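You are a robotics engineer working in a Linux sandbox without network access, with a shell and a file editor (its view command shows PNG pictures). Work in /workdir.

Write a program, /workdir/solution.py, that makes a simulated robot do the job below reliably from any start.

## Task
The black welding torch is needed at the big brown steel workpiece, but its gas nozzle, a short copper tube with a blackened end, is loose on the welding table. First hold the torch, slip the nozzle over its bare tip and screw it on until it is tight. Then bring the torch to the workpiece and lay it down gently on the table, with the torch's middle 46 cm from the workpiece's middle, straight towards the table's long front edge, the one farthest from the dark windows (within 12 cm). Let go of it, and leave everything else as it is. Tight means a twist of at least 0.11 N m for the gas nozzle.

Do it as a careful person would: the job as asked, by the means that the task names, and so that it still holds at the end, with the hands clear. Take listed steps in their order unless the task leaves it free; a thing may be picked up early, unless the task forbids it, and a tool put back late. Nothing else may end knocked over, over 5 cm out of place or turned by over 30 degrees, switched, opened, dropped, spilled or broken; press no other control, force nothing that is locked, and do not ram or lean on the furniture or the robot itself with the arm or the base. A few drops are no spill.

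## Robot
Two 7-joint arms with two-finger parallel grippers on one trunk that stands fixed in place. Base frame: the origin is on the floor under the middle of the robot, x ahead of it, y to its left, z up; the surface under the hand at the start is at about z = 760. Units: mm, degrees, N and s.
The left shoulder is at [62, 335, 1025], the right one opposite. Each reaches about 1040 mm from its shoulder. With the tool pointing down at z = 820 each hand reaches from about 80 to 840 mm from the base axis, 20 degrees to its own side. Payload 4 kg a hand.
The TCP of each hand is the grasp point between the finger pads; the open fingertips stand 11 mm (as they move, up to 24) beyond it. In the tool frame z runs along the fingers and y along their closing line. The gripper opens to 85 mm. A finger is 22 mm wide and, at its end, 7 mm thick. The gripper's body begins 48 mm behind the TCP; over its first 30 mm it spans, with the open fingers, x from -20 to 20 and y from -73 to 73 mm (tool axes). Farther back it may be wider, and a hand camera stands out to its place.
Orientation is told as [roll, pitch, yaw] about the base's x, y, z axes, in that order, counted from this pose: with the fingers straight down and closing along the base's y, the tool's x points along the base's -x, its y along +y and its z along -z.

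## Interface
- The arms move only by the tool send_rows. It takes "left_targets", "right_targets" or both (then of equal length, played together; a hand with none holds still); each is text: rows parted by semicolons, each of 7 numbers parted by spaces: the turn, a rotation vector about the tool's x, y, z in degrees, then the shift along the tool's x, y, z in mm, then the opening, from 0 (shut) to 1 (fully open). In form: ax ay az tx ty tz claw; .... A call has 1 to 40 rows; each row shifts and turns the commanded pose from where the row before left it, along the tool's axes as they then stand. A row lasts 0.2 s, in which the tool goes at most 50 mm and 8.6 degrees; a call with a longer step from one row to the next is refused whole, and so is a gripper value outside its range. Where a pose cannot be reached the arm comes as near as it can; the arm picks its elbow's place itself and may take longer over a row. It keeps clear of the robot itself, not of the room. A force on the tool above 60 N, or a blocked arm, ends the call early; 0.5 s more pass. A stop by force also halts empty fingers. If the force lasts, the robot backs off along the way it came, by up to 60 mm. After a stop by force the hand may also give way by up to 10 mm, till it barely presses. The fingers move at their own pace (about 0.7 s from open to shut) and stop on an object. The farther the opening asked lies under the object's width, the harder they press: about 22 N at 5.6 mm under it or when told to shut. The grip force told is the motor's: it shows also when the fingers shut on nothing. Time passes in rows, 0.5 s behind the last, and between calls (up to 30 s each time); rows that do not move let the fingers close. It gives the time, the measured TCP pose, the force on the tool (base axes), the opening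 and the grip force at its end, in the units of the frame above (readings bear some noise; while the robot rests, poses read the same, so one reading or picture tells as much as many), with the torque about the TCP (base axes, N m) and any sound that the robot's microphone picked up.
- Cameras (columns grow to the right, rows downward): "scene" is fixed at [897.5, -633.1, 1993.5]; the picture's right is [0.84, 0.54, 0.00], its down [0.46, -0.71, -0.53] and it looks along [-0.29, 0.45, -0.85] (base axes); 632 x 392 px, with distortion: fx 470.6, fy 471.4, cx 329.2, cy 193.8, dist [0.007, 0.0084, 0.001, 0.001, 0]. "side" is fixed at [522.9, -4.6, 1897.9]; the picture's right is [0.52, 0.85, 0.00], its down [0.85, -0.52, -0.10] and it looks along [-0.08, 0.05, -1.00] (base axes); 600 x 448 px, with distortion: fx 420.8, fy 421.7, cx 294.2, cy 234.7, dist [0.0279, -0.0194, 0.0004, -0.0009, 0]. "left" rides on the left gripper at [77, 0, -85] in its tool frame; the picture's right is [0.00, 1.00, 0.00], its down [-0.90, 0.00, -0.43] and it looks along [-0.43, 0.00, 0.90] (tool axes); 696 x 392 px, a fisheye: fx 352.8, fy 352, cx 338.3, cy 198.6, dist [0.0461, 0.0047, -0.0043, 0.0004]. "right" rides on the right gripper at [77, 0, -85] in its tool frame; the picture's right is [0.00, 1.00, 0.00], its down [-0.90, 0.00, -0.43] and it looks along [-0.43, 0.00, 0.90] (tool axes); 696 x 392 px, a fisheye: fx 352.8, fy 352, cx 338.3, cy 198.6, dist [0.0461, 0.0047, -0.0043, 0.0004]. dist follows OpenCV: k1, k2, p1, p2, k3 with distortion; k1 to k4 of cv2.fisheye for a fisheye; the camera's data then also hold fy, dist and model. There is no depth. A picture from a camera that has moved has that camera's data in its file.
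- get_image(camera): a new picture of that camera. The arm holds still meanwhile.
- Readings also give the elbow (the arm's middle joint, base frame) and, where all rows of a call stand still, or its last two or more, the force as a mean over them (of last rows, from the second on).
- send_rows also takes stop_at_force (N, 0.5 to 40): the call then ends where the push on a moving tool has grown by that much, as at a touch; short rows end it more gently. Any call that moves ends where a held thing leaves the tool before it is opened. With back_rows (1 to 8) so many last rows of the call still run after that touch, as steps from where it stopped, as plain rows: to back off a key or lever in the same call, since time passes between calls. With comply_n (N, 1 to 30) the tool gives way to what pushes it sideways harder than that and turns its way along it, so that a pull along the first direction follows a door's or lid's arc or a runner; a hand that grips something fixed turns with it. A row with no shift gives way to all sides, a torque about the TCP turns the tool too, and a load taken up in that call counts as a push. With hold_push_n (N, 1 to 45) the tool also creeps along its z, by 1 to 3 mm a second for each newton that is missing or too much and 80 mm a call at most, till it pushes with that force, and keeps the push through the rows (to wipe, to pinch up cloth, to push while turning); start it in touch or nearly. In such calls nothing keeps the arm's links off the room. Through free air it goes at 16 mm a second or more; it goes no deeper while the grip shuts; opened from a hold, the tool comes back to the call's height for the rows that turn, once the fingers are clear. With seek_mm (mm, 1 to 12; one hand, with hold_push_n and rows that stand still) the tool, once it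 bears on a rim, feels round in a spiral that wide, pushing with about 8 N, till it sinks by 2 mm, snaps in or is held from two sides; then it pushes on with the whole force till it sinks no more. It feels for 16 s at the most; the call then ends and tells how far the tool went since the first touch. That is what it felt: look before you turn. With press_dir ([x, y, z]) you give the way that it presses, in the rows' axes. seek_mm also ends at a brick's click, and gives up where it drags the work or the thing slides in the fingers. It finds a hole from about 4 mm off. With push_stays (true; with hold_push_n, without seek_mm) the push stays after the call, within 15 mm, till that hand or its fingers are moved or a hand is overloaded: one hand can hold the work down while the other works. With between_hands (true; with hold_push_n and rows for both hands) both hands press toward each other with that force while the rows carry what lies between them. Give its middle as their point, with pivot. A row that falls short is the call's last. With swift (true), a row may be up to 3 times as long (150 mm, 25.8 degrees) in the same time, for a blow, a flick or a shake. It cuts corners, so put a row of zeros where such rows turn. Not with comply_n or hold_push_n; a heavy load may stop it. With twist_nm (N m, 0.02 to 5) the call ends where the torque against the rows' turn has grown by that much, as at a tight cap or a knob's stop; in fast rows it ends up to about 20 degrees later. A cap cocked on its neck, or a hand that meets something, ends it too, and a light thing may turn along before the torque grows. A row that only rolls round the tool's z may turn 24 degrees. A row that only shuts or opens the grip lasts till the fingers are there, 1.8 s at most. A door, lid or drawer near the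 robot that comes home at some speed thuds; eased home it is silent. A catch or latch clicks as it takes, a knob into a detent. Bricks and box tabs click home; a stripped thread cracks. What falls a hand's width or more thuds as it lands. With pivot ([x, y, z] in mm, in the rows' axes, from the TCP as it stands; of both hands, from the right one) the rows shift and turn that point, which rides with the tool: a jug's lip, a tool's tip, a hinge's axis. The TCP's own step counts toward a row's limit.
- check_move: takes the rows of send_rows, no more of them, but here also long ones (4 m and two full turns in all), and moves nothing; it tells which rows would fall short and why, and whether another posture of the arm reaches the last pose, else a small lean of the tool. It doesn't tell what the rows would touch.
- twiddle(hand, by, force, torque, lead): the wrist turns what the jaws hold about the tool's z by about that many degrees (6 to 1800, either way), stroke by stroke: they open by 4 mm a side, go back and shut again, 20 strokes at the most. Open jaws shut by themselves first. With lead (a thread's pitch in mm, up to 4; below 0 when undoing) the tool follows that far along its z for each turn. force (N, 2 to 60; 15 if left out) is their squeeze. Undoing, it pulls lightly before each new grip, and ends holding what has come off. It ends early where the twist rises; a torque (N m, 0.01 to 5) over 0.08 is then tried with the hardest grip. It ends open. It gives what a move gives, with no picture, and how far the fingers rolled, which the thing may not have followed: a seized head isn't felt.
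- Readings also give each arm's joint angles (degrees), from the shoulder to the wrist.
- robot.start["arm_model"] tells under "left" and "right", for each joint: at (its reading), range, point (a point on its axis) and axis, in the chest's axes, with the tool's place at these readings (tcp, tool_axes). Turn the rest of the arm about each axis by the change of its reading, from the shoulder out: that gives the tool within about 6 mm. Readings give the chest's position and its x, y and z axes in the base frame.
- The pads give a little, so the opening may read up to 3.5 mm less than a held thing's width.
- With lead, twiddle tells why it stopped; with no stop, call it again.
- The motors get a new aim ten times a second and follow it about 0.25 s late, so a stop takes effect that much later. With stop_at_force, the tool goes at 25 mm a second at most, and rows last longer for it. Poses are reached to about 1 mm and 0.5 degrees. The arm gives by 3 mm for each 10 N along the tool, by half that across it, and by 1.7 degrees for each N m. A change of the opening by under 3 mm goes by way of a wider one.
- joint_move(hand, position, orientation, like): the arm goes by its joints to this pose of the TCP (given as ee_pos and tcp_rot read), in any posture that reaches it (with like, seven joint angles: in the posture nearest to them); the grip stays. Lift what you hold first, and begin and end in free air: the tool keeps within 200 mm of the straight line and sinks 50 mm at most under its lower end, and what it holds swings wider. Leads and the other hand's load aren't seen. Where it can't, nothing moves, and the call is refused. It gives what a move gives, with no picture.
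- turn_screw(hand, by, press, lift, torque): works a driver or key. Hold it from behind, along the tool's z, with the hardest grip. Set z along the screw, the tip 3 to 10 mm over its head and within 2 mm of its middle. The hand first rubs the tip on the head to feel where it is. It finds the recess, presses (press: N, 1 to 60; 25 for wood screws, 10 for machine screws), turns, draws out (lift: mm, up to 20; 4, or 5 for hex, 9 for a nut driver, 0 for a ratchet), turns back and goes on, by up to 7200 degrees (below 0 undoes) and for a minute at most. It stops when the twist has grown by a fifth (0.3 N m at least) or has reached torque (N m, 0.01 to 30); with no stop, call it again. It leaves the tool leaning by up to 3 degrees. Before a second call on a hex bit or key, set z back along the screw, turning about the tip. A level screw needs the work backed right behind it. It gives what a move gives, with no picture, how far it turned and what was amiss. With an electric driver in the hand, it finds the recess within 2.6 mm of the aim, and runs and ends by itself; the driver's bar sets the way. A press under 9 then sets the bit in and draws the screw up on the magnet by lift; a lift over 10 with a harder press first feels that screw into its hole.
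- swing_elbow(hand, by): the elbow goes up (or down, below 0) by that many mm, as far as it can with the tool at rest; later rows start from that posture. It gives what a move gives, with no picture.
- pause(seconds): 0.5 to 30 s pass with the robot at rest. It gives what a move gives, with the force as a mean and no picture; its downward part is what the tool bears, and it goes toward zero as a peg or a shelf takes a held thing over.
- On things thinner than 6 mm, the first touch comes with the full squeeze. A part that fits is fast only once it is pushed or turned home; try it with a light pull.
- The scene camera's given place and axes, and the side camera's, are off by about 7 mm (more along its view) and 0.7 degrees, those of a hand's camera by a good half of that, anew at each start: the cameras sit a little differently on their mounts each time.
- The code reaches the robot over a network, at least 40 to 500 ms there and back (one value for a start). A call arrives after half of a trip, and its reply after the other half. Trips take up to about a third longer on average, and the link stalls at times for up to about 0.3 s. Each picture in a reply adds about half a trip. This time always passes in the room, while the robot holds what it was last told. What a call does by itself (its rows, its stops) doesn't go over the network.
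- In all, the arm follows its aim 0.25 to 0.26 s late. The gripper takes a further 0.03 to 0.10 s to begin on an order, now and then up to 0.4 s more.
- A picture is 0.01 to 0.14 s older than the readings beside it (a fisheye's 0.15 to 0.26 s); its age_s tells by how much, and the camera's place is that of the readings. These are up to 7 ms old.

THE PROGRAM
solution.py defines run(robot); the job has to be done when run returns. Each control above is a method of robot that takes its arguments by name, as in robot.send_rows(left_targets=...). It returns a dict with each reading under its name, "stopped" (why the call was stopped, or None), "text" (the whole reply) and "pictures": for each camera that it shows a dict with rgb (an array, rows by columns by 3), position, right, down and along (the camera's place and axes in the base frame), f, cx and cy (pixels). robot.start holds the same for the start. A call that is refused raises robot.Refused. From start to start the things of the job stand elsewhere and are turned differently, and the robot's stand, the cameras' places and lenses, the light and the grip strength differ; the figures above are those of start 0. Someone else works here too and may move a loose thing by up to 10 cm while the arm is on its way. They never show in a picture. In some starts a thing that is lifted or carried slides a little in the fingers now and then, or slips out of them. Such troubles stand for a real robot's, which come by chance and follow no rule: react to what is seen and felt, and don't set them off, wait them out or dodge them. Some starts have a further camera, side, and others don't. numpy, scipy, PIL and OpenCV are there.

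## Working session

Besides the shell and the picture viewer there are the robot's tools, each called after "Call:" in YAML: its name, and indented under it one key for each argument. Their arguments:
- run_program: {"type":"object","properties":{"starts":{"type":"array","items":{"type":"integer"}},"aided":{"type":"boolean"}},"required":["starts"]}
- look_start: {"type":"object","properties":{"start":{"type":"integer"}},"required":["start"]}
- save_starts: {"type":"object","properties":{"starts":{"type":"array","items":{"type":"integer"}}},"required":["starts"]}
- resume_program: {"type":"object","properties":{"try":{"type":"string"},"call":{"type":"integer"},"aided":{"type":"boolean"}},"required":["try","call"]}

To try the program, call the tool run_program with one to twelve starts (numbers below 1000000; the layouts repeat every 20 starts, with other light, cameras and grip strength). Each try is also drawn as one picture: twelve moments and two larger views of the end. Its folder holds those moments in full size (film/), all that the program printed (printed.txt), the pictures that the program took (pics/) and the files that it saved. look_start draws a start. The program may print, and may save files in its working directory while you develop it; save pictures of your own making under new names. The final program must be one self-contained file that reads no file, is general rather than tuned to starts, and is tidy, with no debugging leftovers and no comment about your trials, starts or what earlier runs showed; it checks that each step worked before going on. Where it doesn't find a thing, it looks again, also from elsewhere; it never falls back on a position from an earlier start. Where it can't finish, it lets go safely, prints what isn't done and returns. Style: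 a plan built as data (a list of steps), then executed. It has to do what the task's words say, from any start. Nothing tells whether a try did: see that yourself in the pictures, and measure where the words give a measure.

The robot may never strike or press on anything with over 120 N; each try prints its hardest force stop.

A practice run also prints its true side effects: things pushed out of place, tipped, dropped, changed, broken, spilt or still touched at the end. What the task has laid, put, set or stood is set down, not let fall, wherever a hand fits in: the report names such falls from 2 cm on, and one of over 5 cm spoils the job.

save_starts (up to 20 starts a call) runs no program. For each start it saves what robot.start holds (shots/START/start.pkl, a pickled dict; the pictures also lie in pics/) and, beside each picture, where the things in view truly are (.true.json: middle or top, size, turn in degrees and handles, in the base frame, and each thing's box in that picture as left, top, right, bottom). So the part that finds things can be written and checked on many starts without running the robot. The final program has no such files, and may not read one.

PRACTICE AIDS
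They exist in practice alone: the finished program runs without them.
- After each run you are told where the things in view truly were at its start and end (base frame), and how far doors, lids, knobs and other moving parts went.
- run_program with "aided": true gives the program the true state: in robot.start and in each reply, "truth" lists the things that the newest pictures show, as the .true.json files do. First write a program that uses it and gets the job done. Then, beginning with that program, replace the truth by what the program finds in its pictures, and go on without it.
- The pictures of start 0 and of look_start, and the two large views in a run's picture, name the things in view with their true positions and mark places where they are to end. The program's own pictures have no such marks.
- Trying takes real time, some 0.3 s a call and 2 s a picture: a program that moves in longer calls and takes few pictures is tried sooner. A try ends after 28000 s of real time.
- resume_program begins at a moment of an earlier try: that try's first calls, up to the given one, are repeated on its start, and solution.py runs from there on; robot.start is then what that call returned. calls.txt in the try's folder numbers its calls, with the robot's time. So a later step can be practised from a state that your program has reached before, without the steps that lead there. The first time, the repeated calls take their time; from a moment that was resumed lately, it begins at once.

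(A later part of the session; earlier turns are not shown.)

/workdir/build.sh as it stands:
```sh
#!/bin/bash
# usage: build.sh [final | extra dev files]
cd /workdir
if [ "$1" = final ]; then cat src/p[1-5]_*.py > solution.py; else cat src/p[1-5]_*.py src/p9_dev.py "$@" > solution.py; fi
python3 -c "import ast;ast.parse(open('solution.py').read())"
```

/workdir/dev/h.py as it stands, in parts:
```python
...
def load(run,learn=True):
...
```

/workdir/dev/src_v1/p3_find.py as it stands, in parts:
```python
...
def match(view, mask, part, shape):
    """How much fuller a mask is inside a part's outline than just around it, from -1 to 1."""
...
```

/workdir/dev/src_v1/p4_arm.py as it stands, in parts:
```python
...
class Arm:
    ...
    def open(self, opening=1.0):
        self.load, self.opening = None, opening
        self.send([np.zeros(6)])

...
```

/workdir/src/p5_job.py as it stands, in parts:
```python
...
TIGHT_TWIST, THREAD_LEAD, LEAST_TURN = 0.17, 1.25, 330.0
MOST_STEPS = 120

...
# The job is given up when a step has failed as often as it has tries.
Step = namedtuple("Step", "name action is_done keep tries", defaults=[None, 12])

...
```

```bash
cd /workdir && grep -v '#' runs/046_start20/printed.txt; python3 - <<'E'
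import re,numpy as np,pickle
for s in (20,23,30):
    L=open(f'runs/046_start{s}/log.txt').read().split('\n')
    J={'left':[], 'right':[]}
    for l in L:
        m=re.match(r'(\d+) (\S+) (\S+) (\S+) p\[(.*?)\] r\[(.*?)\] F\[(.*?)\].* J\[(.*?)\] E\[(.*?)\]',l)
        if m: J[m[4]].append([float(x) for x in m[8].split(',')])
    for h in J:
        a=np.array(J[h]); print(s,h,'min',a.min(0),'max',a.max(0))
d=pickle.load(open('runs/046_start23/shots.pkl','rb'))
print([j['range'] for j in d['start']['arm_model']['left']['joints']] if 'joints' in d['start']['arm_model']['left'] else d['start']['arm_model']['left'])
E
sed -n 26,42p runs/046_start23/log.txt | cut -c1-260; sed -n 62,80p runs/046_start23/log.txt | cut -c1-260
```

```text
Step: find the workpiece
Step: take the nozzle
Trouble: the nozzle slipped out of the left hand
Step: find the nozzle
Step: stand the nozzle up
Trouble: the nozzle slipped out of the left hand
Step: find the nozzle
Step: stand the nozzle up
Trouble: the nozzle slipped out of the left hand
Step: find the nozzle
Step: stand the nozzle up
Step: take the nozzle
Trouble: the nozzle slipped out of the left hand
Step: find the nozzle
Step: take the nozzle
Trouble: the nozzle slipped out of the left hand
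Step: find the nozzle
Step: stand the nozzle up
Trouble: the nozzle slipped out of the left hand
Step: find the nozzle
Step: stand the nozzle up
Step: take the nozzle
Trouble: the nozzle slipped out of the left hand
Step: find the nozzle
Step: take the nozzle
Trouble: the nozzle slipped out of the left hand
Step: find the nozzle
Step: take the nozzle
Step: hold the torch
Step: slip the nozzle over the tip
Step: screw the nozzle tight
Step: pass the torch to the left hand
Step: lay the torch down at the workpiece
Trouble: the torch slipped out of the left hand
Step: find the torch
Step: lay the torch down at the workpiece
20 left min [ -36.6    9.9  -47.1   13.9  -92.6   34.3 -137.7] max [ 34.1  79.3  12.  101.5  40.7 106.2 166.6]
20 right min [ -46.6   13.7  -46.8   52.5    6.4   48.9 -104.7] max [30.6 58.  -9.7 94.5 39.1 77.8 18.2]
23 left min [ -36.8    9.8  -45.4   25.1  -89.4   44.6 -139.1] max [ 34.2  68.    7.2  97.6  38.5  90.9 167.2]
23 right min [ -46.5   14.3  -45.4   52.2   -1.3   52.2 -100.8] max [33.1 58.  -2.6 92.1 29.7 78.2 25.5]
30 left min [ -36.7    9.9  -45.2   46.9  -89.8   45.4 -139. ] max [ 31.1  61.3  -2.3  97.6  38.4  86.  167.8]
30 right min [ -46.7   13.8  -48.4   52.2    9.5   52.4 -105.3] max [ 29.   58.7 -12.9  92.3  40.8  77.9   7.1]
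{'at': [1.15, 33.18, -38.64, 72.97, 20.27, 80.58, 141.6], 'range': [[-175.0, 175.0], [-126.0, 126.0], [-175.0, 175.0], [2.0, 145.0], [-175.0, 175.0], [-117.0, 117.0], [-175.0, 175.0]], 'point': [[60.0, 330.0, -128.4], [60.1, 335.4, 0.0], [175.4, 339.4, 176.1], [287.1, 332.2, 354.3], [444.8, 199.6, 322.4], [526.6, 134.5, 305.1], [526.5, 134.4, 137.6]], 'axis': [[0.0, 0.0, -1.0], [0.0201, 0.9998, 0.0], [0.5472, -0.011, 0.8369], [0.5382, 0.7704, -0.3418], [0.7732, -0.6127, -0.1636], [0.6211, 0.7837, 0.0001], [0.0002, 0.0, -1.0]], 'slides': [False, False, False, False, False, False, False], 'tcp': [526.5, 134.4, -4.4], 'tool_axes': [[-1.0, 0.0, -0.0002], [0.0, 1.0, 0.0], [0.0002, 0.0, -1.0]]}
26 57.6 send_rows right p[605.1, -297.1, 783.4] r[-0.1, -0.1, -135.0] F[-0.1, 0.1, 0.0] T[-0.02, -0.01, 0.01] w23.0,69.2 J[-12.9, 52.5, -29.6, 83.2, 29.7, 52.2, 19.5] E[382.5, -410.8, 1281.3] []
27 58.9 send_rows right p[605.2, -297.1, 783.6] r[0.0, -0.1, -135.0] F[-0.21, -0.09, 0.16] T[-0.03, -0.01, 0.03] w23.0,37.2 J[-12.9, 52.5, -29.6, 83.3, 29.7, 52.2, 19.5] E[382.5, -410.8, 1281.3] []
28 61.1 send_rows right p[605.7, -298.5, 960.6] r[-0.3, -0.3, -135.4] F[-0.2, -0.8, -10.7] T[0.01, 0.24, -0.26] w23.0,37.2 J[-14.6, 40.8, -34.9, 70.2, 22.5, 76.0, 25.5] E[321.9, -406.1, 1344.9] []
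29 65.6 send_rows right p[688.7, -262.5, 960.3] r[-20.0, 0.2, 135.0] F[0.6, -2.2, -9.8] T[-0.11, -0.14, 0.07] w23.0,37.2 J[-11.0, 39.3, -19.3, 71.6, -1.3, 55.5, -46.9] E[320.1, -386.5, 1350.3] []
30 66.8 send_rows left p[547.7, 101.6, 977.7] r[82.4, 44.4, 175.3] F[-0.2, 0.4, -0.9] T[0.01, 0.0, 0.05] w23.0,37.2 J[-26.3, 56.9, -27.4, 96.9, -66.6, 71.3, 99.9] E[372.0, 490.9, 1257.1] []
31 68.0 pause left p[548.3, 102.0, 977.5] r[81.9, 44.6, 174.8] F[0.14, 0.05, -0.7] T[0.01, 0.01, -0.01] w23.0,37.2 J[-26.2, 56.7, -27.2, 96.6, -66.3, 71.3, 99.7] E[371.0, 487.5, 1259.9] []
32 68.0 get_image left p[548.3, 102.0, 977.5] r[81.9, 44.6, 174.8] F[-1.1, -0.5, -0.3] T[0.01, 0.01, -0.01] w23.0,37.2 J[-26.2, 56.7, -27.2, 96.6, -66.3, 71.3, 99.7] E[371.0, 487.5, 1259.9] []
33 71.7 send_rows left p[547.8, 101.5, 977.9] r[81.7, -44.9, -173.7] F[0.9, -0.3, -0.9] T[0.03, -0.02, 0.0] w23.0,37.2 J[-19.5, 54.1, -16.1, 96.9, -72.0, 78.8, 12.3] E[378.9, 451.7, 1275.3] []
34 72.8 pause left p[548.4, 102.1, 978.4] r[81.6, -44.7, -173.7] F[0.2, 0.19, -0.79] T[0.03, 0.0, 0.0] w23.0,37.2 J[-19.5, 54.0, -16.1, 96.8, -72.0, 78.8, 12.3] E[378.9, 451.7, 1275.3] []
35 72.8 get_image left p[548.4, 102.1, 978.4] r[81.6, -44.7, -173.7] F[0.2, -0.2, -0.6] T[0.03, 0.0, 0.0] w23.0,37.2 J[-19.5, 54.0, -16.1, 96.8, -72.0, 78.8, 12.3] E[378.9, 451.7, 1275.3] []
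36 76.9 send_rows left p[549.6, 90.0, 972.7] r[-83.7, -45.0, -4.2] F[-0.8, -1.1, -0.3] T[0.01, 0.01, 0.04] w23.0,37.2 J[-14.1, 54.7, -9.5, 96.8, -76.7, 83.4, -74.7] E[389.4, 418.5, 1272.0] []
37 78.0 pause left p[549.7, 90.0, 972.5] r[-83.6, -45.0, -4.3] F[0.1, 0.08, -0.51] T[0.05, 0.01, 0.04] w23.0,37.2 J[-14.1, 54.7, -9.5, 96.8, -76.7, 83.4, -74.7] E[389.4, 418.5, 1272.0] []
38 78.0 get_image left p[549.7, 90.0, 972.5] r[-83.6, -45.0, -4.3] F[-0.3, 0.8, -1.3] T[0.05, 0.01, 0.04] w23.0,37.2 J[-14.1, 54.7, -9.5, 96.8, -76.7, 83.4, -74.7] E[389.4, 418.5, 1272.0] []
39 81.7 send_rows left p[549.8, 91.1, 971.8] r[-85.2, 19.9, 2.0] F[-0.2, -0.9, 0.2] T[0.01, 0.02, 0.0] w23.0,37.2 J[-11.6, 54.4, -5.3, 96.9, -78.6, 86.2, -139.1] E[395.0, 404.1, 1269.3] []
40 82.8 pause left p[549.7, 91.1, 971.7] r[-85.2, 19.8, 2.0] F[0.08, 0.11, -0.82] T[0.03, 0.02, -0.01] w23.0,37.2 J[-11.6, 54.4, -5.4, 96.9, -78.6, 86.2, -139.0] E[395.0, 404.1, 1269.3] []
41 82.8 get_image left p[549.7, 91.1, 971.7] r[-85.2, 19.8, 2.0] F[-0.3, 0.7, -1.2] T[0.03, 0.02, -0.01] w23.0,37.2 J[-11.6, 54.4, -5.4, 96.9, -78.6, 86.2, -139.0] E[395.0, 404.1, 1269.3] []
42 87.6 send_rows left p[549.8, 51.2, 968.7] r[-84.9, 20.1, 1.8] F[-0.5, 0.4, -1.0] T[0.0, -0.02, -0.01] w23.0,37.2 J[-7.3, 54.5, -5.9, 97.4, -82.1, 83.4, -138.8] E[396.8, 379.2, 1267.8] []
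62 121.2 send_rows left p[550.5, -31.7, 962.1] r[-65.5, -79.1, -24.0] F[-1.9, 3.9, -0.3] T[0.16, 0.0, 0.03] w23.0,36.8 J[-0.4, 56.1, -10.3, 96.7, -88.8, 75.9, -37.5] E[407.6, 340.6, 1260.7] []
63 123.4 send_rows left p[549.7, -32.6, 962.4] r[83.2, -49.8, -175.1] F[-0.6, 3.8, -1.2] T[0.15, 0.03, -0.06] w23.0,36.8 J[-0.2, 56.2, -10.1, 96.4, -88.7, 76.3, 12.3] E[410.8, 338.8, 1257.6] []
64 125.4 send_rows left p[549.8, -31.8, 961.9] r[85.4, 0.1, 179.9] F[0.1, 2.4, -0.8] T[0.31, 0.01, -0.2] w23.0,36.8 J[-0.1, 56.0, -9.8, 96.6, -88.8, 76.3, 62.2] E[406.9, 334.2, 1260.0] []
65 126.9 send_rows left p[550.0, -31.6, 962.0] r[85.4, -0.1, 179.9] F[-0.45, 1.97, -1.41] T[0.14, 0.01, -0.16] w23.0,36.8 J[-0.1, 56.0, -9.8, 96.6, -88.8, 76.3, 62.1] E[406.9, 334.2, 1260.0] []
66 128.3 send_rows left p[550.2, -30.3, 962.4] r[85.4, -0.1, 180.0] F[0.39, 0.64, -1.68] T[0.07, 0.01, 0.05] w23.0,36.8 J[-0.3, 55.9, -9.8, 96.6, -88.7, 76.3, 62.1] E[407.5, 337.5, 1260.5] []
67 129.8 send_rows left p[549.9, -29.2, 962.2] r[85.4, -0.1, -180.0] F[1.28, -0.57, -1.52] T[0.05, -0.04, 0.06] w23.0,36.8 J[-0.4, 55.9, -9.8, 96.8, -88.7, 76.4, 62.2] E[408.1, 337.0, 1260.5] []
68 131.2 send_rows left p[550.1, -28.1, 962.4] r[85.4, -0.1, -180.0] F[2.13, -2.01, -1.43] T[0.06, -0.04, 0.0] w23.0,36.8 J[-0.5, 55.9, -9.7, 96.8, -88.6, 76.5, 62.2] E[408.1, 337.0, 1260.5] []
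69 132.3 send_rows left p[550.1, -29.6, 961.8] r[85.4, -0.1, 180.0] F[0.7, -1.0, -2.1] T[0.18, 0.02, 0.19] w23.0,36.8 J[-0.4, 56.0, -9.8, 96.7, -88.7, 76.4, 62.2] E[407.4, 337.7, 1257.5] []
70 133.4 send_rows left p[549.5, -29.7, 962.6] r[85.4, -0.1, -179.5] F[0.26, 0.18, -0.15] T[-0.02, 0.01, 0.02] w38.2,36.8 J[-0.4, 55.7, -9.9, 97.4, -89.3, 76.1, 62.7] E[406.0, 340.6, 1261.8] []
71 134.7 send_rows left p[549.2, -29.2, 962.3] r[85.4, -0.1, -179.5] F[-0.17, 0.1, -0.01] T[0.03, -0.01, 0.01] w38.2,36.8 J[-0.5, 55.7, -9.9, 97.5, -89.2, 76.1, 62.8] E[406.0, 340.6, 1261.8] []
72 172.9 twiddle left p[550.0, -29.1, 960.7] r[62.1, -81.3, -152.2] F[-0.06, -0.14, 0.1] T[-0.02, 0.04, -0.01] w35.0,36.8 J[-4.7, 57.5, -16.7, 96.6, -85.8, 71.8, -19.6] E[412.8, 363.1, 1255.7] ['fingers rolled: 334.0', 'strokes: 5', 'stopped: the twist at the 
73 174.3 send_rows left p[550.4, -29.4, 960.5] r[61.9, -81.4, -152.0] F[-0.06, -0.03, 0.22] T[-0.01, -0.01, 0.02] w85.5,36.8 J[-4.7, 57.6, -16.7, 96.5, -85.8, 71.8, -19.7] E[412.8, 363.1, 1255.7] []
74 175.8 send_rows left p[549.0, 70.9, 966.4] r[61.7, -81.3, -151.8] F[0.0, -0.5, 0.5] T[0.01, 0.0, 0.0] w85.5,36.8 J[-14.3, 56.0, -13.2, 97.1, -77.1, 79.9, -21.4] E[396.4, 420.6, 1261.8] []
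75 182.8 joint_move left p[430.4, 399.7, 1059.9] r[0.1, -0.1, 90.3] F[-0.2, 0.5, -0.3] T[0.03, -0.02, -0.01] w85.5,36.8 J[-15.4, 9.8, -5.5, 93.1, 1.1, 77.2, 99.4] E[127.4, 352.6, 1440.8] []
76 186.2 send_rows right p[583.1, 23.7, 825.4] r[0.0, 0.5, 115.3] F[1.2, -5.9, -10.3] T[-0.17, -0.05, 0.22] w85.5,36.8 J[32.7, 55.3, -3.4, 59.2, 3.6, 65.7, -100.8] E[355.1, -149.1, 1264.7] []
77 189.1 send_rows right p[584.6, 25.8, 787.9] r[-0.4, -0.7, 115.6] F[1.2, -2.7, -4.8] T[0.32, -0.01, 0.45] w85.5,36.8 J[32.1, 58.0, -3.7, 60.9, 2.9, 60.7, -99.9] E[365.0, -144.2, 1246.3] []
78 191.3 send_rows right p[585.3, 26.3, 789.5] r[-0.4, -0.6, 116.0] F[0.24, -0.48, -1.29] T[-0.02, -0.02, 0.0] w85.5,85.1 J[32.2, 58.0, -3.7, 60.6, 3.0, 61.1, -99.5] E[365.0, -144.2, 1246.3] []
79 193.0 send_rows right p[582.0, 26.5, 908.7] r[0.0, -0.1, 114.8] F[0.5, 0.1, 0.0] T[0.02, 0.01, -0.03] w85.5,85.1 J[33.1, 50.9, -2.6, 52.5, 2.0, 76.6, -100.4] E[335.1, -155.7, 1287.5] []
80 194.2 pause left p[430.2, 399.8, 1059.8] r[0.1, -0.1, 90.3] F[-0.26, -0.01, -0.13] T[-0.02, 0.04, 0.02] w85.5,85.1 J[-15.4, 9.8, -5.5, 93.1, 1.1, 77.2, 99.4] E[126.4, 353.1, 1438.3] []
```

View /workdir/runs/046_start30/film.png

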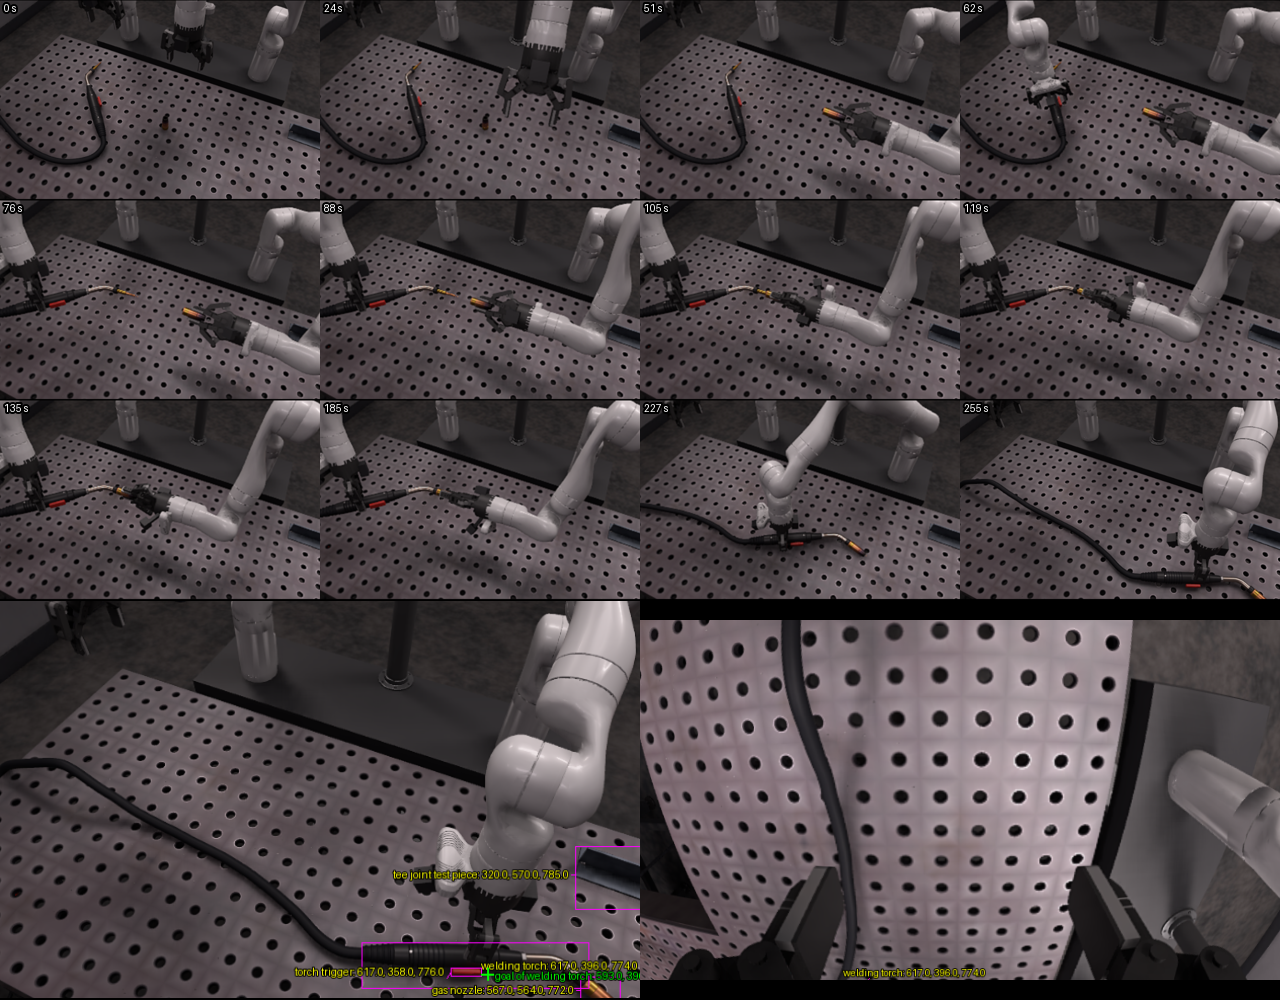

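```bash
cd /workdir && sed -i 's/defaults=\[None, 12\]/defaults=[None, 20]/; s/^MOST_STEPS = 120/MOST_STEPS = 200/' src/p5_job.py && ./build.sh final && cp solution.py dev/final_v2.py && python3 -m pyflakes solution.py 2>&1 | head; awk 'length>120' solution.py | wc -l; grep -n "open(\|pickle\|truth\|import" solution.py; ls runs | sed 's/.*start//' | sort -n | uniq | tr '\n' ' '; echo; ls shots 2>/dev/null | sort -n | tr '\n' ' '; sed -n '/^# The plan/,$p' solution.py
```

```text
python3.13: No module named pyflakes
0
8:from collections import Counter, namedtuple
10:import cv2
11:import numpy as np
12:from scipy.optimize import least_squares
13:from scipy.spatial.transform import Rotation
678:    def open(self, opening=1.0):
684:        self.open()
1033:        left.open()
1053:    left.open(0.45)
0 1 2 3 4 5 6 7 8 9 10 11 12 13 14 15 16 17 18 19 20 23 26 28 30 32 35 101 102 104 107 109 111 114 115 116 117 118 119 
0 1 2 3 4 5 6 7 8 9 10 11 12 13 14 15 16 17 18 19 # The plan

# The first step that is not done is always the next one, so that lost ground is made up again.
# After a trouble, the hands set down all that they hold except what the step says to keep.
# The job is given up when a step has failed as often as it has tries.
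Step = namedtuple("Step", "name action is_done keep tries", defaults=[None, 20])

PLAN = [
    Step("find the workpiece", survey, lambda job: job.goal is not None, tries=4),
    Step("find the nozzle", lambda job: search(job, "nozzle"),
         lambda job: nozzle_in_use(job) or job.seen["nozzle"] is not None, tries=3),
    Step("stand the nozzle up", stand_nozzle_up, lambda job: nozzle_in_use(job) or nozzle_stands_ready(job)),
    Step("take the nozzle", take_nozzle, nozzle_in_use),
    Step("find the torch", lambda job: search(job, "torch"),
         lambda job: job.seen["torch"] is not None, keep="nozzle", tries=3),
    Step("hold the torch", hold_torch, lambda job: job.tight or job.right.holds("torch"), keep="nozzle"),
    Step("slip the nozzle over the tip", slip_on, lambda job: job.turned > 0),
    Step("screw the nozzle tight", screw_tight, lambda job: job.tight),
    Step("pass the torch to the left hand", pass_over, torch_is_passed),
    Step("lay the torch down at the workpiece", deliver, torch_is_delivered),
]


def free_hands(job, keep, on_the_spot):
    """Note what has been dropped, draw the empty hands clear, and set down what the others hold."""
    for arm in (job.left, job.right):
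        if arm.has_dropped():
            job.seen[arm.load.name], job.near[arm.load.name] = None, arm.tcp
            arm.load = None
    for arm in (job.left, job.right):
        if arm.load is None:
            arm.withdraw()
    for arm in (job.right, job.left):
        if arm.holds("torch") and on_the_spot:
            lower_torch(job, arm, arm.tcp)
        elif arm.holds("torch"):
            lay_torch_down(job, arm, job.seen["torch"].origin, bearing(job.seen["torch"].axes[:, 0]))
        elif arm.holds("nozzle") and keep != "nozzle":
            set_nozzle_down(job, arm)


def recover(job, keep=None):
    """Free the hands, with a few tries; False if that fails."""
    for on_the_spot in (False, False, True, True, True):
        try:
            free_hands(job, keep, on_the_spot)
            return True
        except Trouble as trouble:
            print(f"Trouble while freeing the hands: {trouble}")
    return False


def work(job):
    failures = Counter()
    for _ in range(MOST_STEPS):
        step = next((step for step in PLAN if not step.is_done(job)), None)
        if step is None:
            return True
        print(f"Step: {step.name}")
        try:
            step.action(job)
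        except Trouble as trouble:
            print(f"Trouble: {trouble}")
            failures[step.name] += 1
            if failures[step.name] >= step.tries or not recover(job, step.keep):
                break
    return False


def run(robot):
    job = Job(robot)
    if work(job):
        print(f"Done: the nozzle came tight after {job.turned:.0f} degrees, "
              f"and the torch lies {distance_to_goal(job):.0f} mm from its place.")
        return
    recover(job)
    print("Not done: " + "; ".join(step.name for step in PLAN if not step.is_done(job)))
```

Call:
run_program:
  starts: [120,123,125,126,128,130,132,133,129,134,137,141]

```text
start 120: the program ran to its end; ended at 265 s after 95 calls; force stops 0; side effects: none; picture: runs/047_start120/film.png
truly, at the start (base frame, mm): welding torch middle [471.0, -327.0, 771.0], turned -90.0 degrees; welding table top [686.0, -72.0, 760.0], turned -90.0 degrees; torch trigger middle [506.0, -313.0, 774.0], slid to -0.0 (shut 0.0, open 4.0); gas nozzle middle [500.0, -30.0, 793.0], turned -90.0 degrees
truly, at the end (base frame, mm): welding torch middle [671.0, 353.0, 774.0], turned 153.0 degrees; welding table top [686.0, -72.0, 760.0], turned -90.0 degrees; torch trigger middle [667.0, 315.0, 776.0], slid to -0.0 (shut 0.0, open 4.0); gas nozzle middle [636.0, 524.0, 772.0], turned -35.0 degrees; tee joint test piece middle [320.0, 470.0, 785.0], turned -90.0 degrees
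truly, parts that move: torch trigger slides from 0 (shut) to 4 (open) mm: -0 at the start, -0 to -0 on the way, -0 at the end
Step: find the workpiece
Step: take the nozzle
Step: hold the torch
Step: slip the nozzle over the tip
Step: screw the nozzle tight
Step: pass the torch to the left hand
Step: lay the torch down at the workpiece
Done: the nozzle came tight after 523 degrees, and the torch lies 52 mm from its place.

start 123: the program ran to its end; ended at 236 s after 93 calls; force stops 0; side effects: none; picture: runs/047_start123/film.png
truly, at the start (base frame, mm): welding torch middle [521.0, -327.0, 771.0], turned -90.0 degrees; welding table top [736.0, -72.0, 760.0], turned -90.0 degrees; gas nozzle middle [550.0, -30.0, 793.0], turned -90.0 degrees; torch trigger middle [556.0, -313.0, 774.0], slid to -0.0 (shut 0.0, open 4.0)
truly, at the end (base frame, mm): welding torch middle [770.0, 353.0, 774.0], turned 151.0 degrees; welding table top [736.0, -72.0, 760.0], turned -90.0 degrees; torch trigger middle [765.0, 316.0, 776.0], slid to -0.0 (shut 0.0, open 4.0); gas nozzle middle [738.0, 526.0, 772.0], turned -32.0 degrees; tee joint test piece middle [370.0, 470.0, 785.0], turned -90.0 degrees
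truly, parts that move: torch trigger slides from 0 (shut) to 4 (open) mm: -0 at the start, -0 to -0 on the way, -0 at the end
Step: find the workpiece
Step: take the nozzle
Step: hold the torch
Step: slip the nozzle over the tip
Step: screw the nozzle tight
Step: pass the torch to the left hand
Step: lay the torch down at the workpiece
Done: the nozzle came tight after 549 degrees, and the torch lies 51 mm from its place.

start 125: the program ran to its end; ended at 508 s after 189 calls; force stops 0; side effects: none; picture: runs/047_start125/film.png
truly, at the start (base frame, mm): welding torch middle [521.0, -277.0, 771.0], turned -90.0 degrees; welding table top [736.0, -22.0, 760.0], turned -90.0 degrees; gas nozzle middle [550.0, 20.0, 793.0], turned -90.0 degrees; torch trigger middle [556.0, -263.0, 774.0], slid to -0.0 (shut 0.0, open 4.0)
truly, at the end (base frame, mm): welding torch middle [769.0, 335.0, 774.0], turned 152.0 degrees; welding table top [736.0, -22.0, 760.0], turned -90.0 degrees; torch trigger middle [765.0, 298.0, 776.0], slid to -0.0 (shut 0.0, open 4.0); gas nozzle middle [735.0, 507.0, 772.0], turned -7.0 degrees
truly, parts that move: torch trigger slides from 0 (shut) to 4 (open) mm: -0 at the start, -0 to -0 on the way, -0 at the end
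Step: find the workpiece
Step: take the nozzle
Trouble: the nozzle slipped out of the left hand
Step: find the nozzle
Step: stand the nozzle up
Trouble: the nozzle slipped out of the left hand
Step: find the nozzle
Step: stand the nozzle up
Trouble: the nozzle slipped out of the left hand
Step: find the nozzle
Step: stand the nozzle up
Trouble: the nozzle slipped out of the left hand
Step: find the nozzle
Step: stand the nozzle up
Step: take the nozzle
Trouble: the nozzle slipped out of the left hand
Step: find the nozzle
Step: take the nozzle
Step: hold the torch
Step: slip the nozzle over the tip
Step: screw the nozzle tight
Step: pass the torch to the left hand
Step: lay the torch down at the workpiece
Done: the nozzle came tight after 522 degrees, and the torch lies 12 mm from its place.

start 126: the program ran to its end; ended at 239 s after 95 calls; force stops 0; side effects: none; picture: runs/047_start126/film.png
truly, at the start (base frame, mm): welding torch middle [471.0, -277.0, 771.0], turned -90.0 degrees; welding table top [686.0, -22.0, 760.0], turned -90.0 degrees; gas nozzle middle [500.0, 20.0, 793.0], turned -90.0 degrees; torch trigger middle [506.0, -263.0, 774.0], slid to -0.0 (shut 0.0, open 4.0)
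truly, at the end (base frame, mm): welding torch middle [789.0, 393.0, 774.0], turned 151.0 degrees; welding table top [686.0, -22.0, 760.0], turned -90.0 degrees; torch trigger middle [784.0, 355.0, 776.0], slid to -0.0 (shut 0.0, open 4.0); gas nozzle middle [758.0, 565.0, 772.0], turned -31.0 degrees
truly, parts that move: torch trigger slides from 0 (shut) to 4 (open) mm: -0 at the start, -0 to -0 on the way, -0 at the end
Step: find the workpiece
Step: take the nozzle
Step: hold the torch
Step: slip the nozzle over the tip
Step: screw the nozzle tight
Step: pass the torch to the left hand
Step: lay the torch down at the workpiece
Done: the nozzle came tight after 509 degrees, and the torch lies 34 mm from its place.

start 128: the program ran to its end; ended at 240 s after 98 calls; force stops 0; side effects: none; picture: runs/047_start128/film.png
truly, at the start (base frame, mm): welding torch middle [471.0, -327.0, 771.0], turned -90.0 degrees; welding table top [686.0, -72.0, 760.0], turned -90.0 degrees; gas nozzle middle [500.0, -30.0, 793.0], turned -90.0 degrees; torch trigger middle [506.0, -313.0, 774.0], slid to -0.0 (shut 0.0, open 4.0)
truly, at the end (base frame, mm): welding torch middle [620.0, 366.0, 774.0], turned 156.0 degrees; welding table top [686.0, -72.0, 760.0], turned -90.0 degrees; torch trigger middle [618.0, 328.0, 776.0], slid to -0.0 (shut 0.0, open 4.0); gas nozzle middle [575.0, 535.0, 772.0], turned -26.0 degrees; tee joint test piece middle [320.0, 470.0, 785.0], turned -90.0 degrees
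truly, parts that move: torch trigger slides from 0 (shut) to 4 (open) mm: -0 at the start, -0 to -0 on the way, -0 at the end
Step: find the workpiece
Step: take the nozzle
Step: hold the torch
Step: slip the nozzle over the tip
Step: screw the nozzle tight
Step: pass the torch to the left hand
Step: lay the torch down at the workpiece
Done: the nozzle came tight after 509 degrees, and the torch lies 14 mm from its place.

start 130: the program ran to its end; ended at 257 s after 98 calls; force stops 0; side effects: none; picture: runs/047_start130/film.png
truly, at the start (base frame, mm): welding torch middle [471.0, -227.0, 771.0], turned -90.0 degrees; welding table top [686.0, 28.0, 760.0], turned -90.0 degrees; torch trigger middle [506.0, -213.0, 774.0], slid to -0.0 (shut 0.0, open 4.0); gas nozzle middle [500.0, 70.0, 793.0], turned -90.0 degrees
truly, at the end (base frame, mm): welding torch middle [618.0, 406.0, 774.0], turned 156.0 degrees; welding table top [686.0, 28.0, 760.0], turned -90.0 degrees; torch trigger middle [616.0, 368.0, 776.0], slid to -0.0 (shut 0.0, open 4.0); gas nozzle middle [573.0, 576.0, 772.0], turned -29.0 degrees; tee joint test piece middle [320.0, 570.0, 785.0], turned -90.0 degrees
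truly, parts that move: torch trigger slides from 0 (shut) to 4 (open) mm: -0 at the start, -0 to -0 on the way, -0 at the end
Step: find the workpiece
Step: take the nozzle
Step: hold the torch
Step: slip the nozzle over the tip
Step: screw the nozzle tight
Step: pass the torch to the left hand
Step: lay the torch down at the workpiece
Done: the nozzle came tight after 549 degrees, and the torch lies 20 mm from its place.

start 132: the program ran to its end; ended at 388 s after 162 calls; force stops 0; side effects: none; picture: runs/047_start132/film.png
truly, at the start (base frame, mm): welding torch middle [521.0, -277.0, 771.0], turned -90.0 degrees; welding table top [736.0, -22.0, 760.0], turned -90.0 degrees; torch trigger middle [556.0, -263.0, 774.0], slid to -0.0 (shut 0.0, open 4.0); gas nozzle middle [550.0, 20.0, 793.0], turned -90.0 degrees
truly, at the end (base frame, mm): welding torch middle [790.0, 357.0, 774.0], turned 151.0 degrees; welding table top [736.0, -22.0, 760.0], turned -90.0 degrees; torch trigger middle [785.0, 319.0, 776.0], slid to -0.0 (shut 0.0, open 4.0); gas nozzle middle [759.0, 529.0, 772.0], turned 170.0 degrees
truly, parts that move: torch trigger slides from 0 (shut) to 4 (open) mm: -0 at the start, -0 to -0 on the way, -0 at the end
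Step: find the workpiece
Step: take the nozzle
Trouble: the nozzle slipped out of the left hand
Step: find the nozzle
Step: stand the nozzle up
Trouble: the nozzle slipped out of the left hand
Step: find the nozzle
Step: stand the nozzle up
Step: take the nozzle
Step: hold the torch
Trouble: the torch slipped out of the right hand
Step: find the torch
Step: hold the torch
Trouble: the torch slipped out of the right hand
Step: find the torch
Step: hold the torch
Step: slip the nozzle over the tip
Step: screw the nozzle tight
Step: pass the torch to the left hand
Step: lay the torch down at the workpiece
Done: the nozzle came tight after 522 degrees, and the torch lies 32 mm from its place.

start 133: the program ran to its end; ended at 438 s after 185 calls; force stops 0; side effects: none; picture: runs/047_start133/film.png
truly, at the start (base frame, mm): welding torch middle [521.0, -327.0, 771.0], turned -90.0 degrees; welding table top [736.0, -72.0, 760.0], turned -90.0 degrees; torch trigger middle [556.0, -313.0, 774.0], slid to -0.0 (shut 0.0, open 4.0); gas nozzle middle [550.0, -30.0, 793.0], turned -90.0 degrees
truly, at the end (base frame, mm): welding torch middle [789.0, 346.0, 774.0], turned 151.0 degrees; welding table top [736.0, -72.0, 760.0], turned -90.0 degrees; torch trigger middle [785.0, 308.0, 776.0], slid to -0.0 (shut 0.0, open 4.0); gas nozzle middle [758.0, 518.0, 772.0], turned 143.0 degrees
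truly, parts that move: torch trigger slides from 0 (shut) to 4 (open) mm: -0 at the start, -0 to -0 on the way, -0 at the end
Step: find the workpiece
Step: take the nozzle
Step: hold the torch
Step: slip the nozzle over the tip
Trouble: the nozzle has slid out along the fingers
Trouble while freeing the hands: the nozzle slipped out of the left hand
Step: find the nozzle
Step: stand the nozzle up
Trouble: the nozzle slipped out of the left hand
Step: find the nozzle
Step: stand the nozzle up
Step: take the nozzle
Step: hold the torch
Trouble: the torch slipped out of the right hand
Step: find the torch
Step: hold the torch
Step: slip the nozzle over the tip
Step: screw the nozzle tight
Step: pass the torch to the left hand
Step: lay the torch down at the workpiece
Done: the nozzle came tight after 548 degrees, and the torch lies 32 mm from its place.

start 129: the program ran to its end; ended at 242 s after 93 calls; force stops 0; side effects: none; picture: runs/047_start129/film.png
truly, at the start (base frame, mm): welding torch middle [521.0, -327.0, 771.0], turned -90.0 degrees; welding table top [736.0, -72.0, 760.0], turned -90.0 degrees; gas nozzle middle [550.0, -30.0, 793.0], turned -90.0 degrees; torch trigger middle [556.0, -313.0, 774.0], slid to -0.0 (shut 0.0, open 4.0)
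truly, at the end (base frame, mm): welding torch middle [671.0, 333.0, 774.0], turned 153.0 degrees; welding table top [736.0, -72.0, 760.0], turned -90.0 degrees; torch trigger middle [667.0, 296.0, 776.0], slid to -0.0 (shut 0.0, open 4.0); gas nozzle middle [636.0, 505.0, 772.0], turned -32.0 degrees; tee joint test piece middle [370.0, 470.0, 785.0], turned -90.0 degrees
truly, parts that move: torch trigger slides from 0 (shut) to 4 (open) mm: -0 at the start, -0 to -0 on the way, -0 at the end
Step: find the workpiece
Step: take the nozzle
Step: hold the torch
Step: slip the nozzle over the tip
Step: screw the nozzle tight
Step: pass the torch to the left hand
Step: lay the torch down at the workpiece
Done: the nozzle came tight after 549 degrees, and the torch lies 11 mm from its place.

start 134: the program ran to its end; ended at 231 s after 95 calls; force stops 0; side effects: none; picture: runs/047_start134/film.png
truly, at the start (base frame, mm): welding torch middle [571.0, -277.0, 771.0], turned -90.0 degrees; welding table top [786.0, -22.0, 760.0], turned -90.0 degrees; gas nozzle middle [600.0, 20.0, 793.0], turned -90.0 degrees; torch trigger middle [606.0, -263.0, 774.0], slid to -0.0 (shut 0.0, open 4.0); tee joint test piece middle [420.0, 520.0, 785.0], turned -90.0 degrees
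truly, at the end (base frame, mm): welding torch middle [788.0, 351.0, 774.0], turned 151.0 degrees; welding table top [786.0, -22.0, 760.0], turned -90.0 degrees; torch trigger middle [783.0, 314.0, 776.0], slid to -0.0 (shut 0.0, open 4.0); gas nozzle middle [756.0, 524.0, 772.0], turned -31.0 degrees; tee joint test piece middle [420.0, 520.0, 785.0], turned -90.0 degrees
truly, parts that move: torch trigger slides from 0 (shut) to 4 (open) mm: -0 at the start, -0 to -0 on the way, -0 at the end
Step: find the workpiece
Step: take the nozzle
Step: hold the torch
Step: slip the nozzle over the tip
Step: screw the nozzle tight
Step: pass the torch to the left hand
Step: lay the torch down at the workpiece
Done: the nozzle came tight after 535 degrees, and the torch lies 33 mm from its place.

start 137: the program ran to its end; ended at 389 s after 159 calls; force stops 0; side effects: none; picture: runs/047_start137/film.png
truly, at the start (base frame, mm): welding torch middle [521.0, -277.0, 771.0], turned -90.0 degrees; welding table top [736.0, -22.0, 760.0], turned -90.0 degrees; torch trigger middle [556.0, -263.0, 774.0], slid to -0.0 (shut 0.0, open 4.0); gas nozzle middle [550.0, 20.0, 793.0], turned -90.0 degrees
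truly, at the end (base frame, mm): welding torch middle [666.0, 336.0, 774.0], turned 155.0 degrees; welding table top [736.0, -22.0, 760.0], turned -90.0 degrees; torch trigger middle [663.0, 299.0, 776.0], slid to -0.0 (shut 0.0, open 4.0); gas nozzle middle [622.0, 506.0, 772.0], turned -25.0 degrees; tee joint test piece middle [370.0, 520.0, 785.0], turned -90.0 degrees
truly, parts that move: torch trigger slides from 0 (shut) to 4 (open) mm: -0 at the start, -0 to -0 on the way, -0 at the end
Step: find the workpiece
Step: take the nozzle
Step: hold the torch
Trouble: the torch slipped out of the right hand
Step: find the torch
Step: hold the torch
Step: slip the nozzle over the tip
Step: screw the nozzle tight
Step: pass the torch to the left hand
Step: lay the torch down at the workpiece
Trouble: the torch slipped out of the left hand
Step: find the torch
Step: lay the torch down at the workpiece
Trouble: the torch slipped out of the left hand
Step: find the torch
Step: lay the torch down at the workpiece
Trouble: the torch slipped out of the left hand
Step: find the torch
Step: lay the torch down at the workpiece
Done: the nozzle came tight after 546 degrees, and the torch lies 17 mm from its place.

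start 141: the program ran to its end; ended at 237 s after 94 calls; force stops 0; side effects: none; picture: runs/047_start141/film.png
truly, at the start (base frame, mm): welding torch middle [521.0, -277.0, 771.0], turned -90.0 degrees; welding table top [736.0, -22.0, 760.0], turned -90.0 degrees; gas nozzle middle [550.0, 20.0, 793.0], turned -90.0 degrees; torch trigger middle [556.0, -263.0, 774.0], slid to -0.0 (shut 0.0, open 4.0)
truly, at the end (base frame, mm): welding torch middle [782.0, 318.0, 774.0], turned 155.0 degrees; welding table top [736.0, -22.0, 760.0], turned -90.0 degrees; torch trigger middle [779.0, 281.0, 776.0], slid to -0.0 (shut 0.0, open 4.0); gas nozzle middle [740.0, 489.0, 772.0], turned -28.0 degrees
truly, parts that move: torch trigger slides from 0 (shut) to 4 (open) mm: -0 at the start, -0 to -0 on the way, -0 at the end
Step: find the workpiece
Step: take the nozzle
Step: hold the torch
Step: slip the nozzle over the tip
Step: screw the nozzle tight
Step: pass the torch to the left hand
Step: lay the torch down at the workpiece
Done: the nozzle came tight after 534 degrees, and the torch lies 44 mm from its place.
```

```bash
cd /workdir && cmp solution.py dev/final_v2.py && cmp solution.py runs/047_start141/solution.py && echo "solution.py is the tested file" && python3 - <<'E'
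import numpy as np
G={0:(652,397),1:(841,341),3:(760,393),5:(760,339),6:(816,389),8:(623,372),9:(688,342),10:(593,396),12:(822,351),13:(836,338),14:(811,341),17:(685,346)}
R={120:((671,353),153,(636,524)),123:((770,353),151,(738,526)),125:((769,335),152,(735,507)),126:((789,393),151,(758,565)),128:((620,366),156,(575,535)),130:((618,406),156,(573,576)),132:((790,357),151,(759,529)),133:((789,346),151,(758,518)),129:((671,333),153,(636,505)),134:((788,351),151,(756,524)),137:((666,336),155,(622,506)),141:((782,318),155,(740,489))}
for s,(m,t,n) in R.items():
    print(s,'off goal %.0f mm'%np.hypot(*(np.array(m)-G[s%20])),' nozzle to torch middle %.1f'%np.hypot(*(np.array(n)-m)))
E
```

```text
solution.py is the tested file
120 off goal 48 mm  nozzle to torch middle 174.5
123 off goal 41 mm  nozzle to torch middle 175.9
125 off goal 10 mm  nozzle to torch middle 175.3
126 off goal 27 mm  nozzle to torch middle 174.8
128 off goal 7 mm  nozzle to torch middle 174.9
130 off goal 27 mm  nozzle to torch middle 175.9
132 off goal 33 mm  nozzle to torch middle 174.8
133 off goal 48 mm  nozzle to torch middle 174.8
129 off goal 19 mm  nozzle to torch middle 175.5
134 off goal 25 mm  nozzle to torch middle 175.9
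137 off goal 21 mm  nozzle to torch middle 175.6
141 off goal 63 mm  nozzle to torch middle 176.1
```

View /workdir/runs/047_start137/film.png

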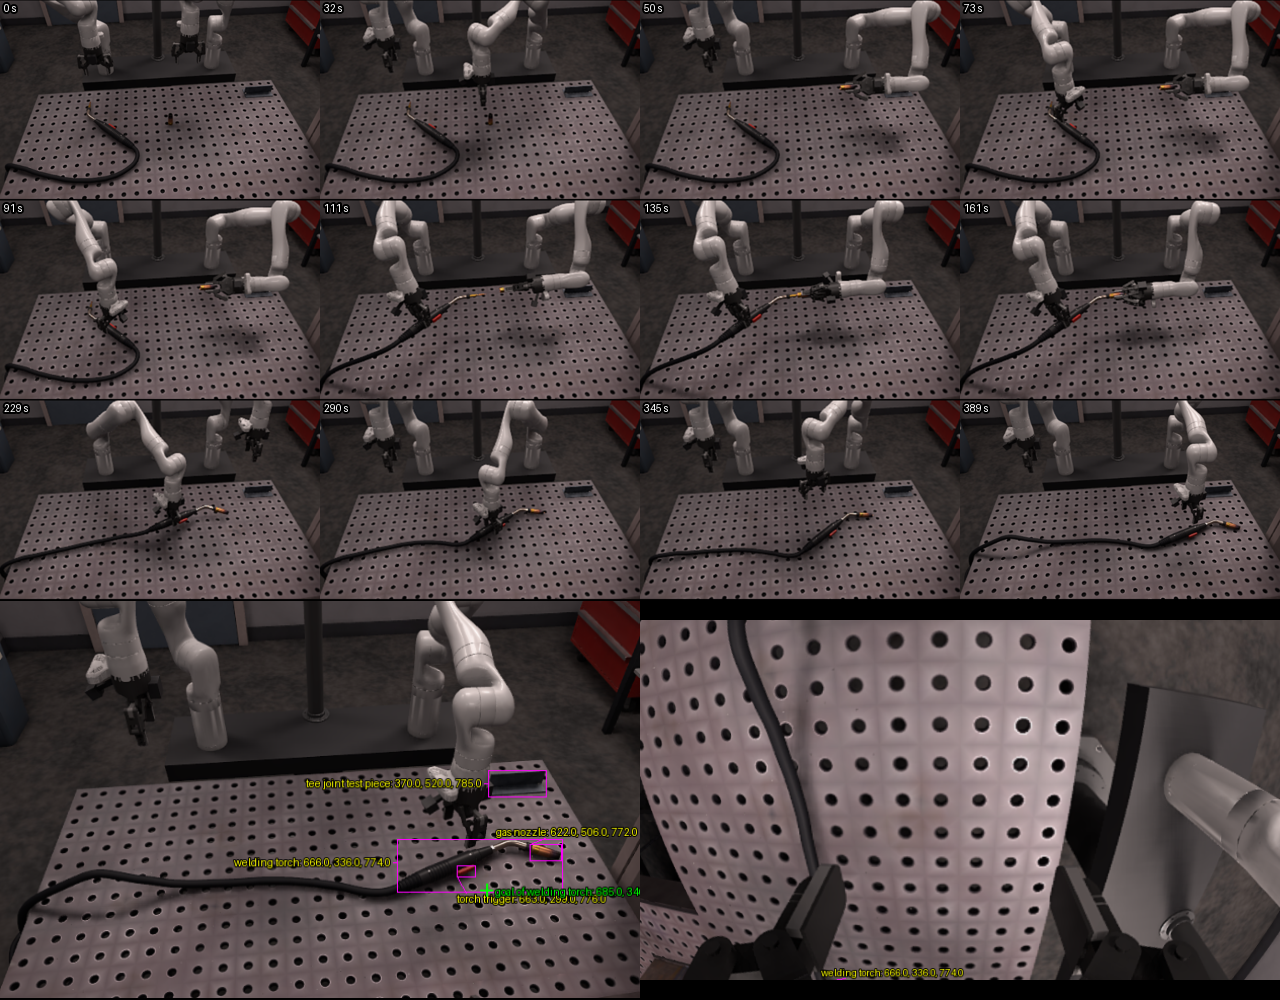

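View /workdir/runs/047_start133/film.png

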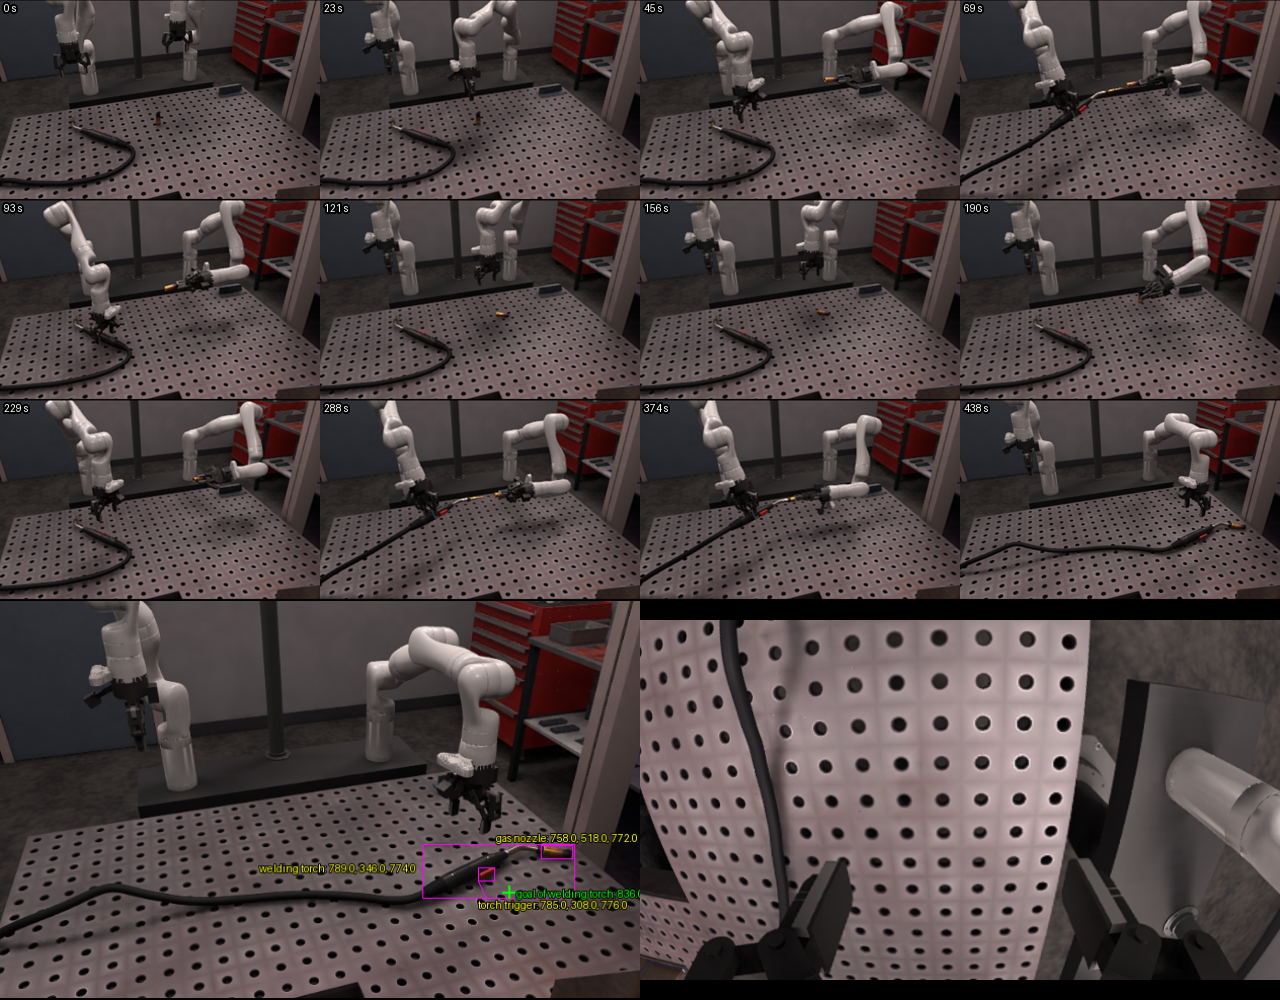

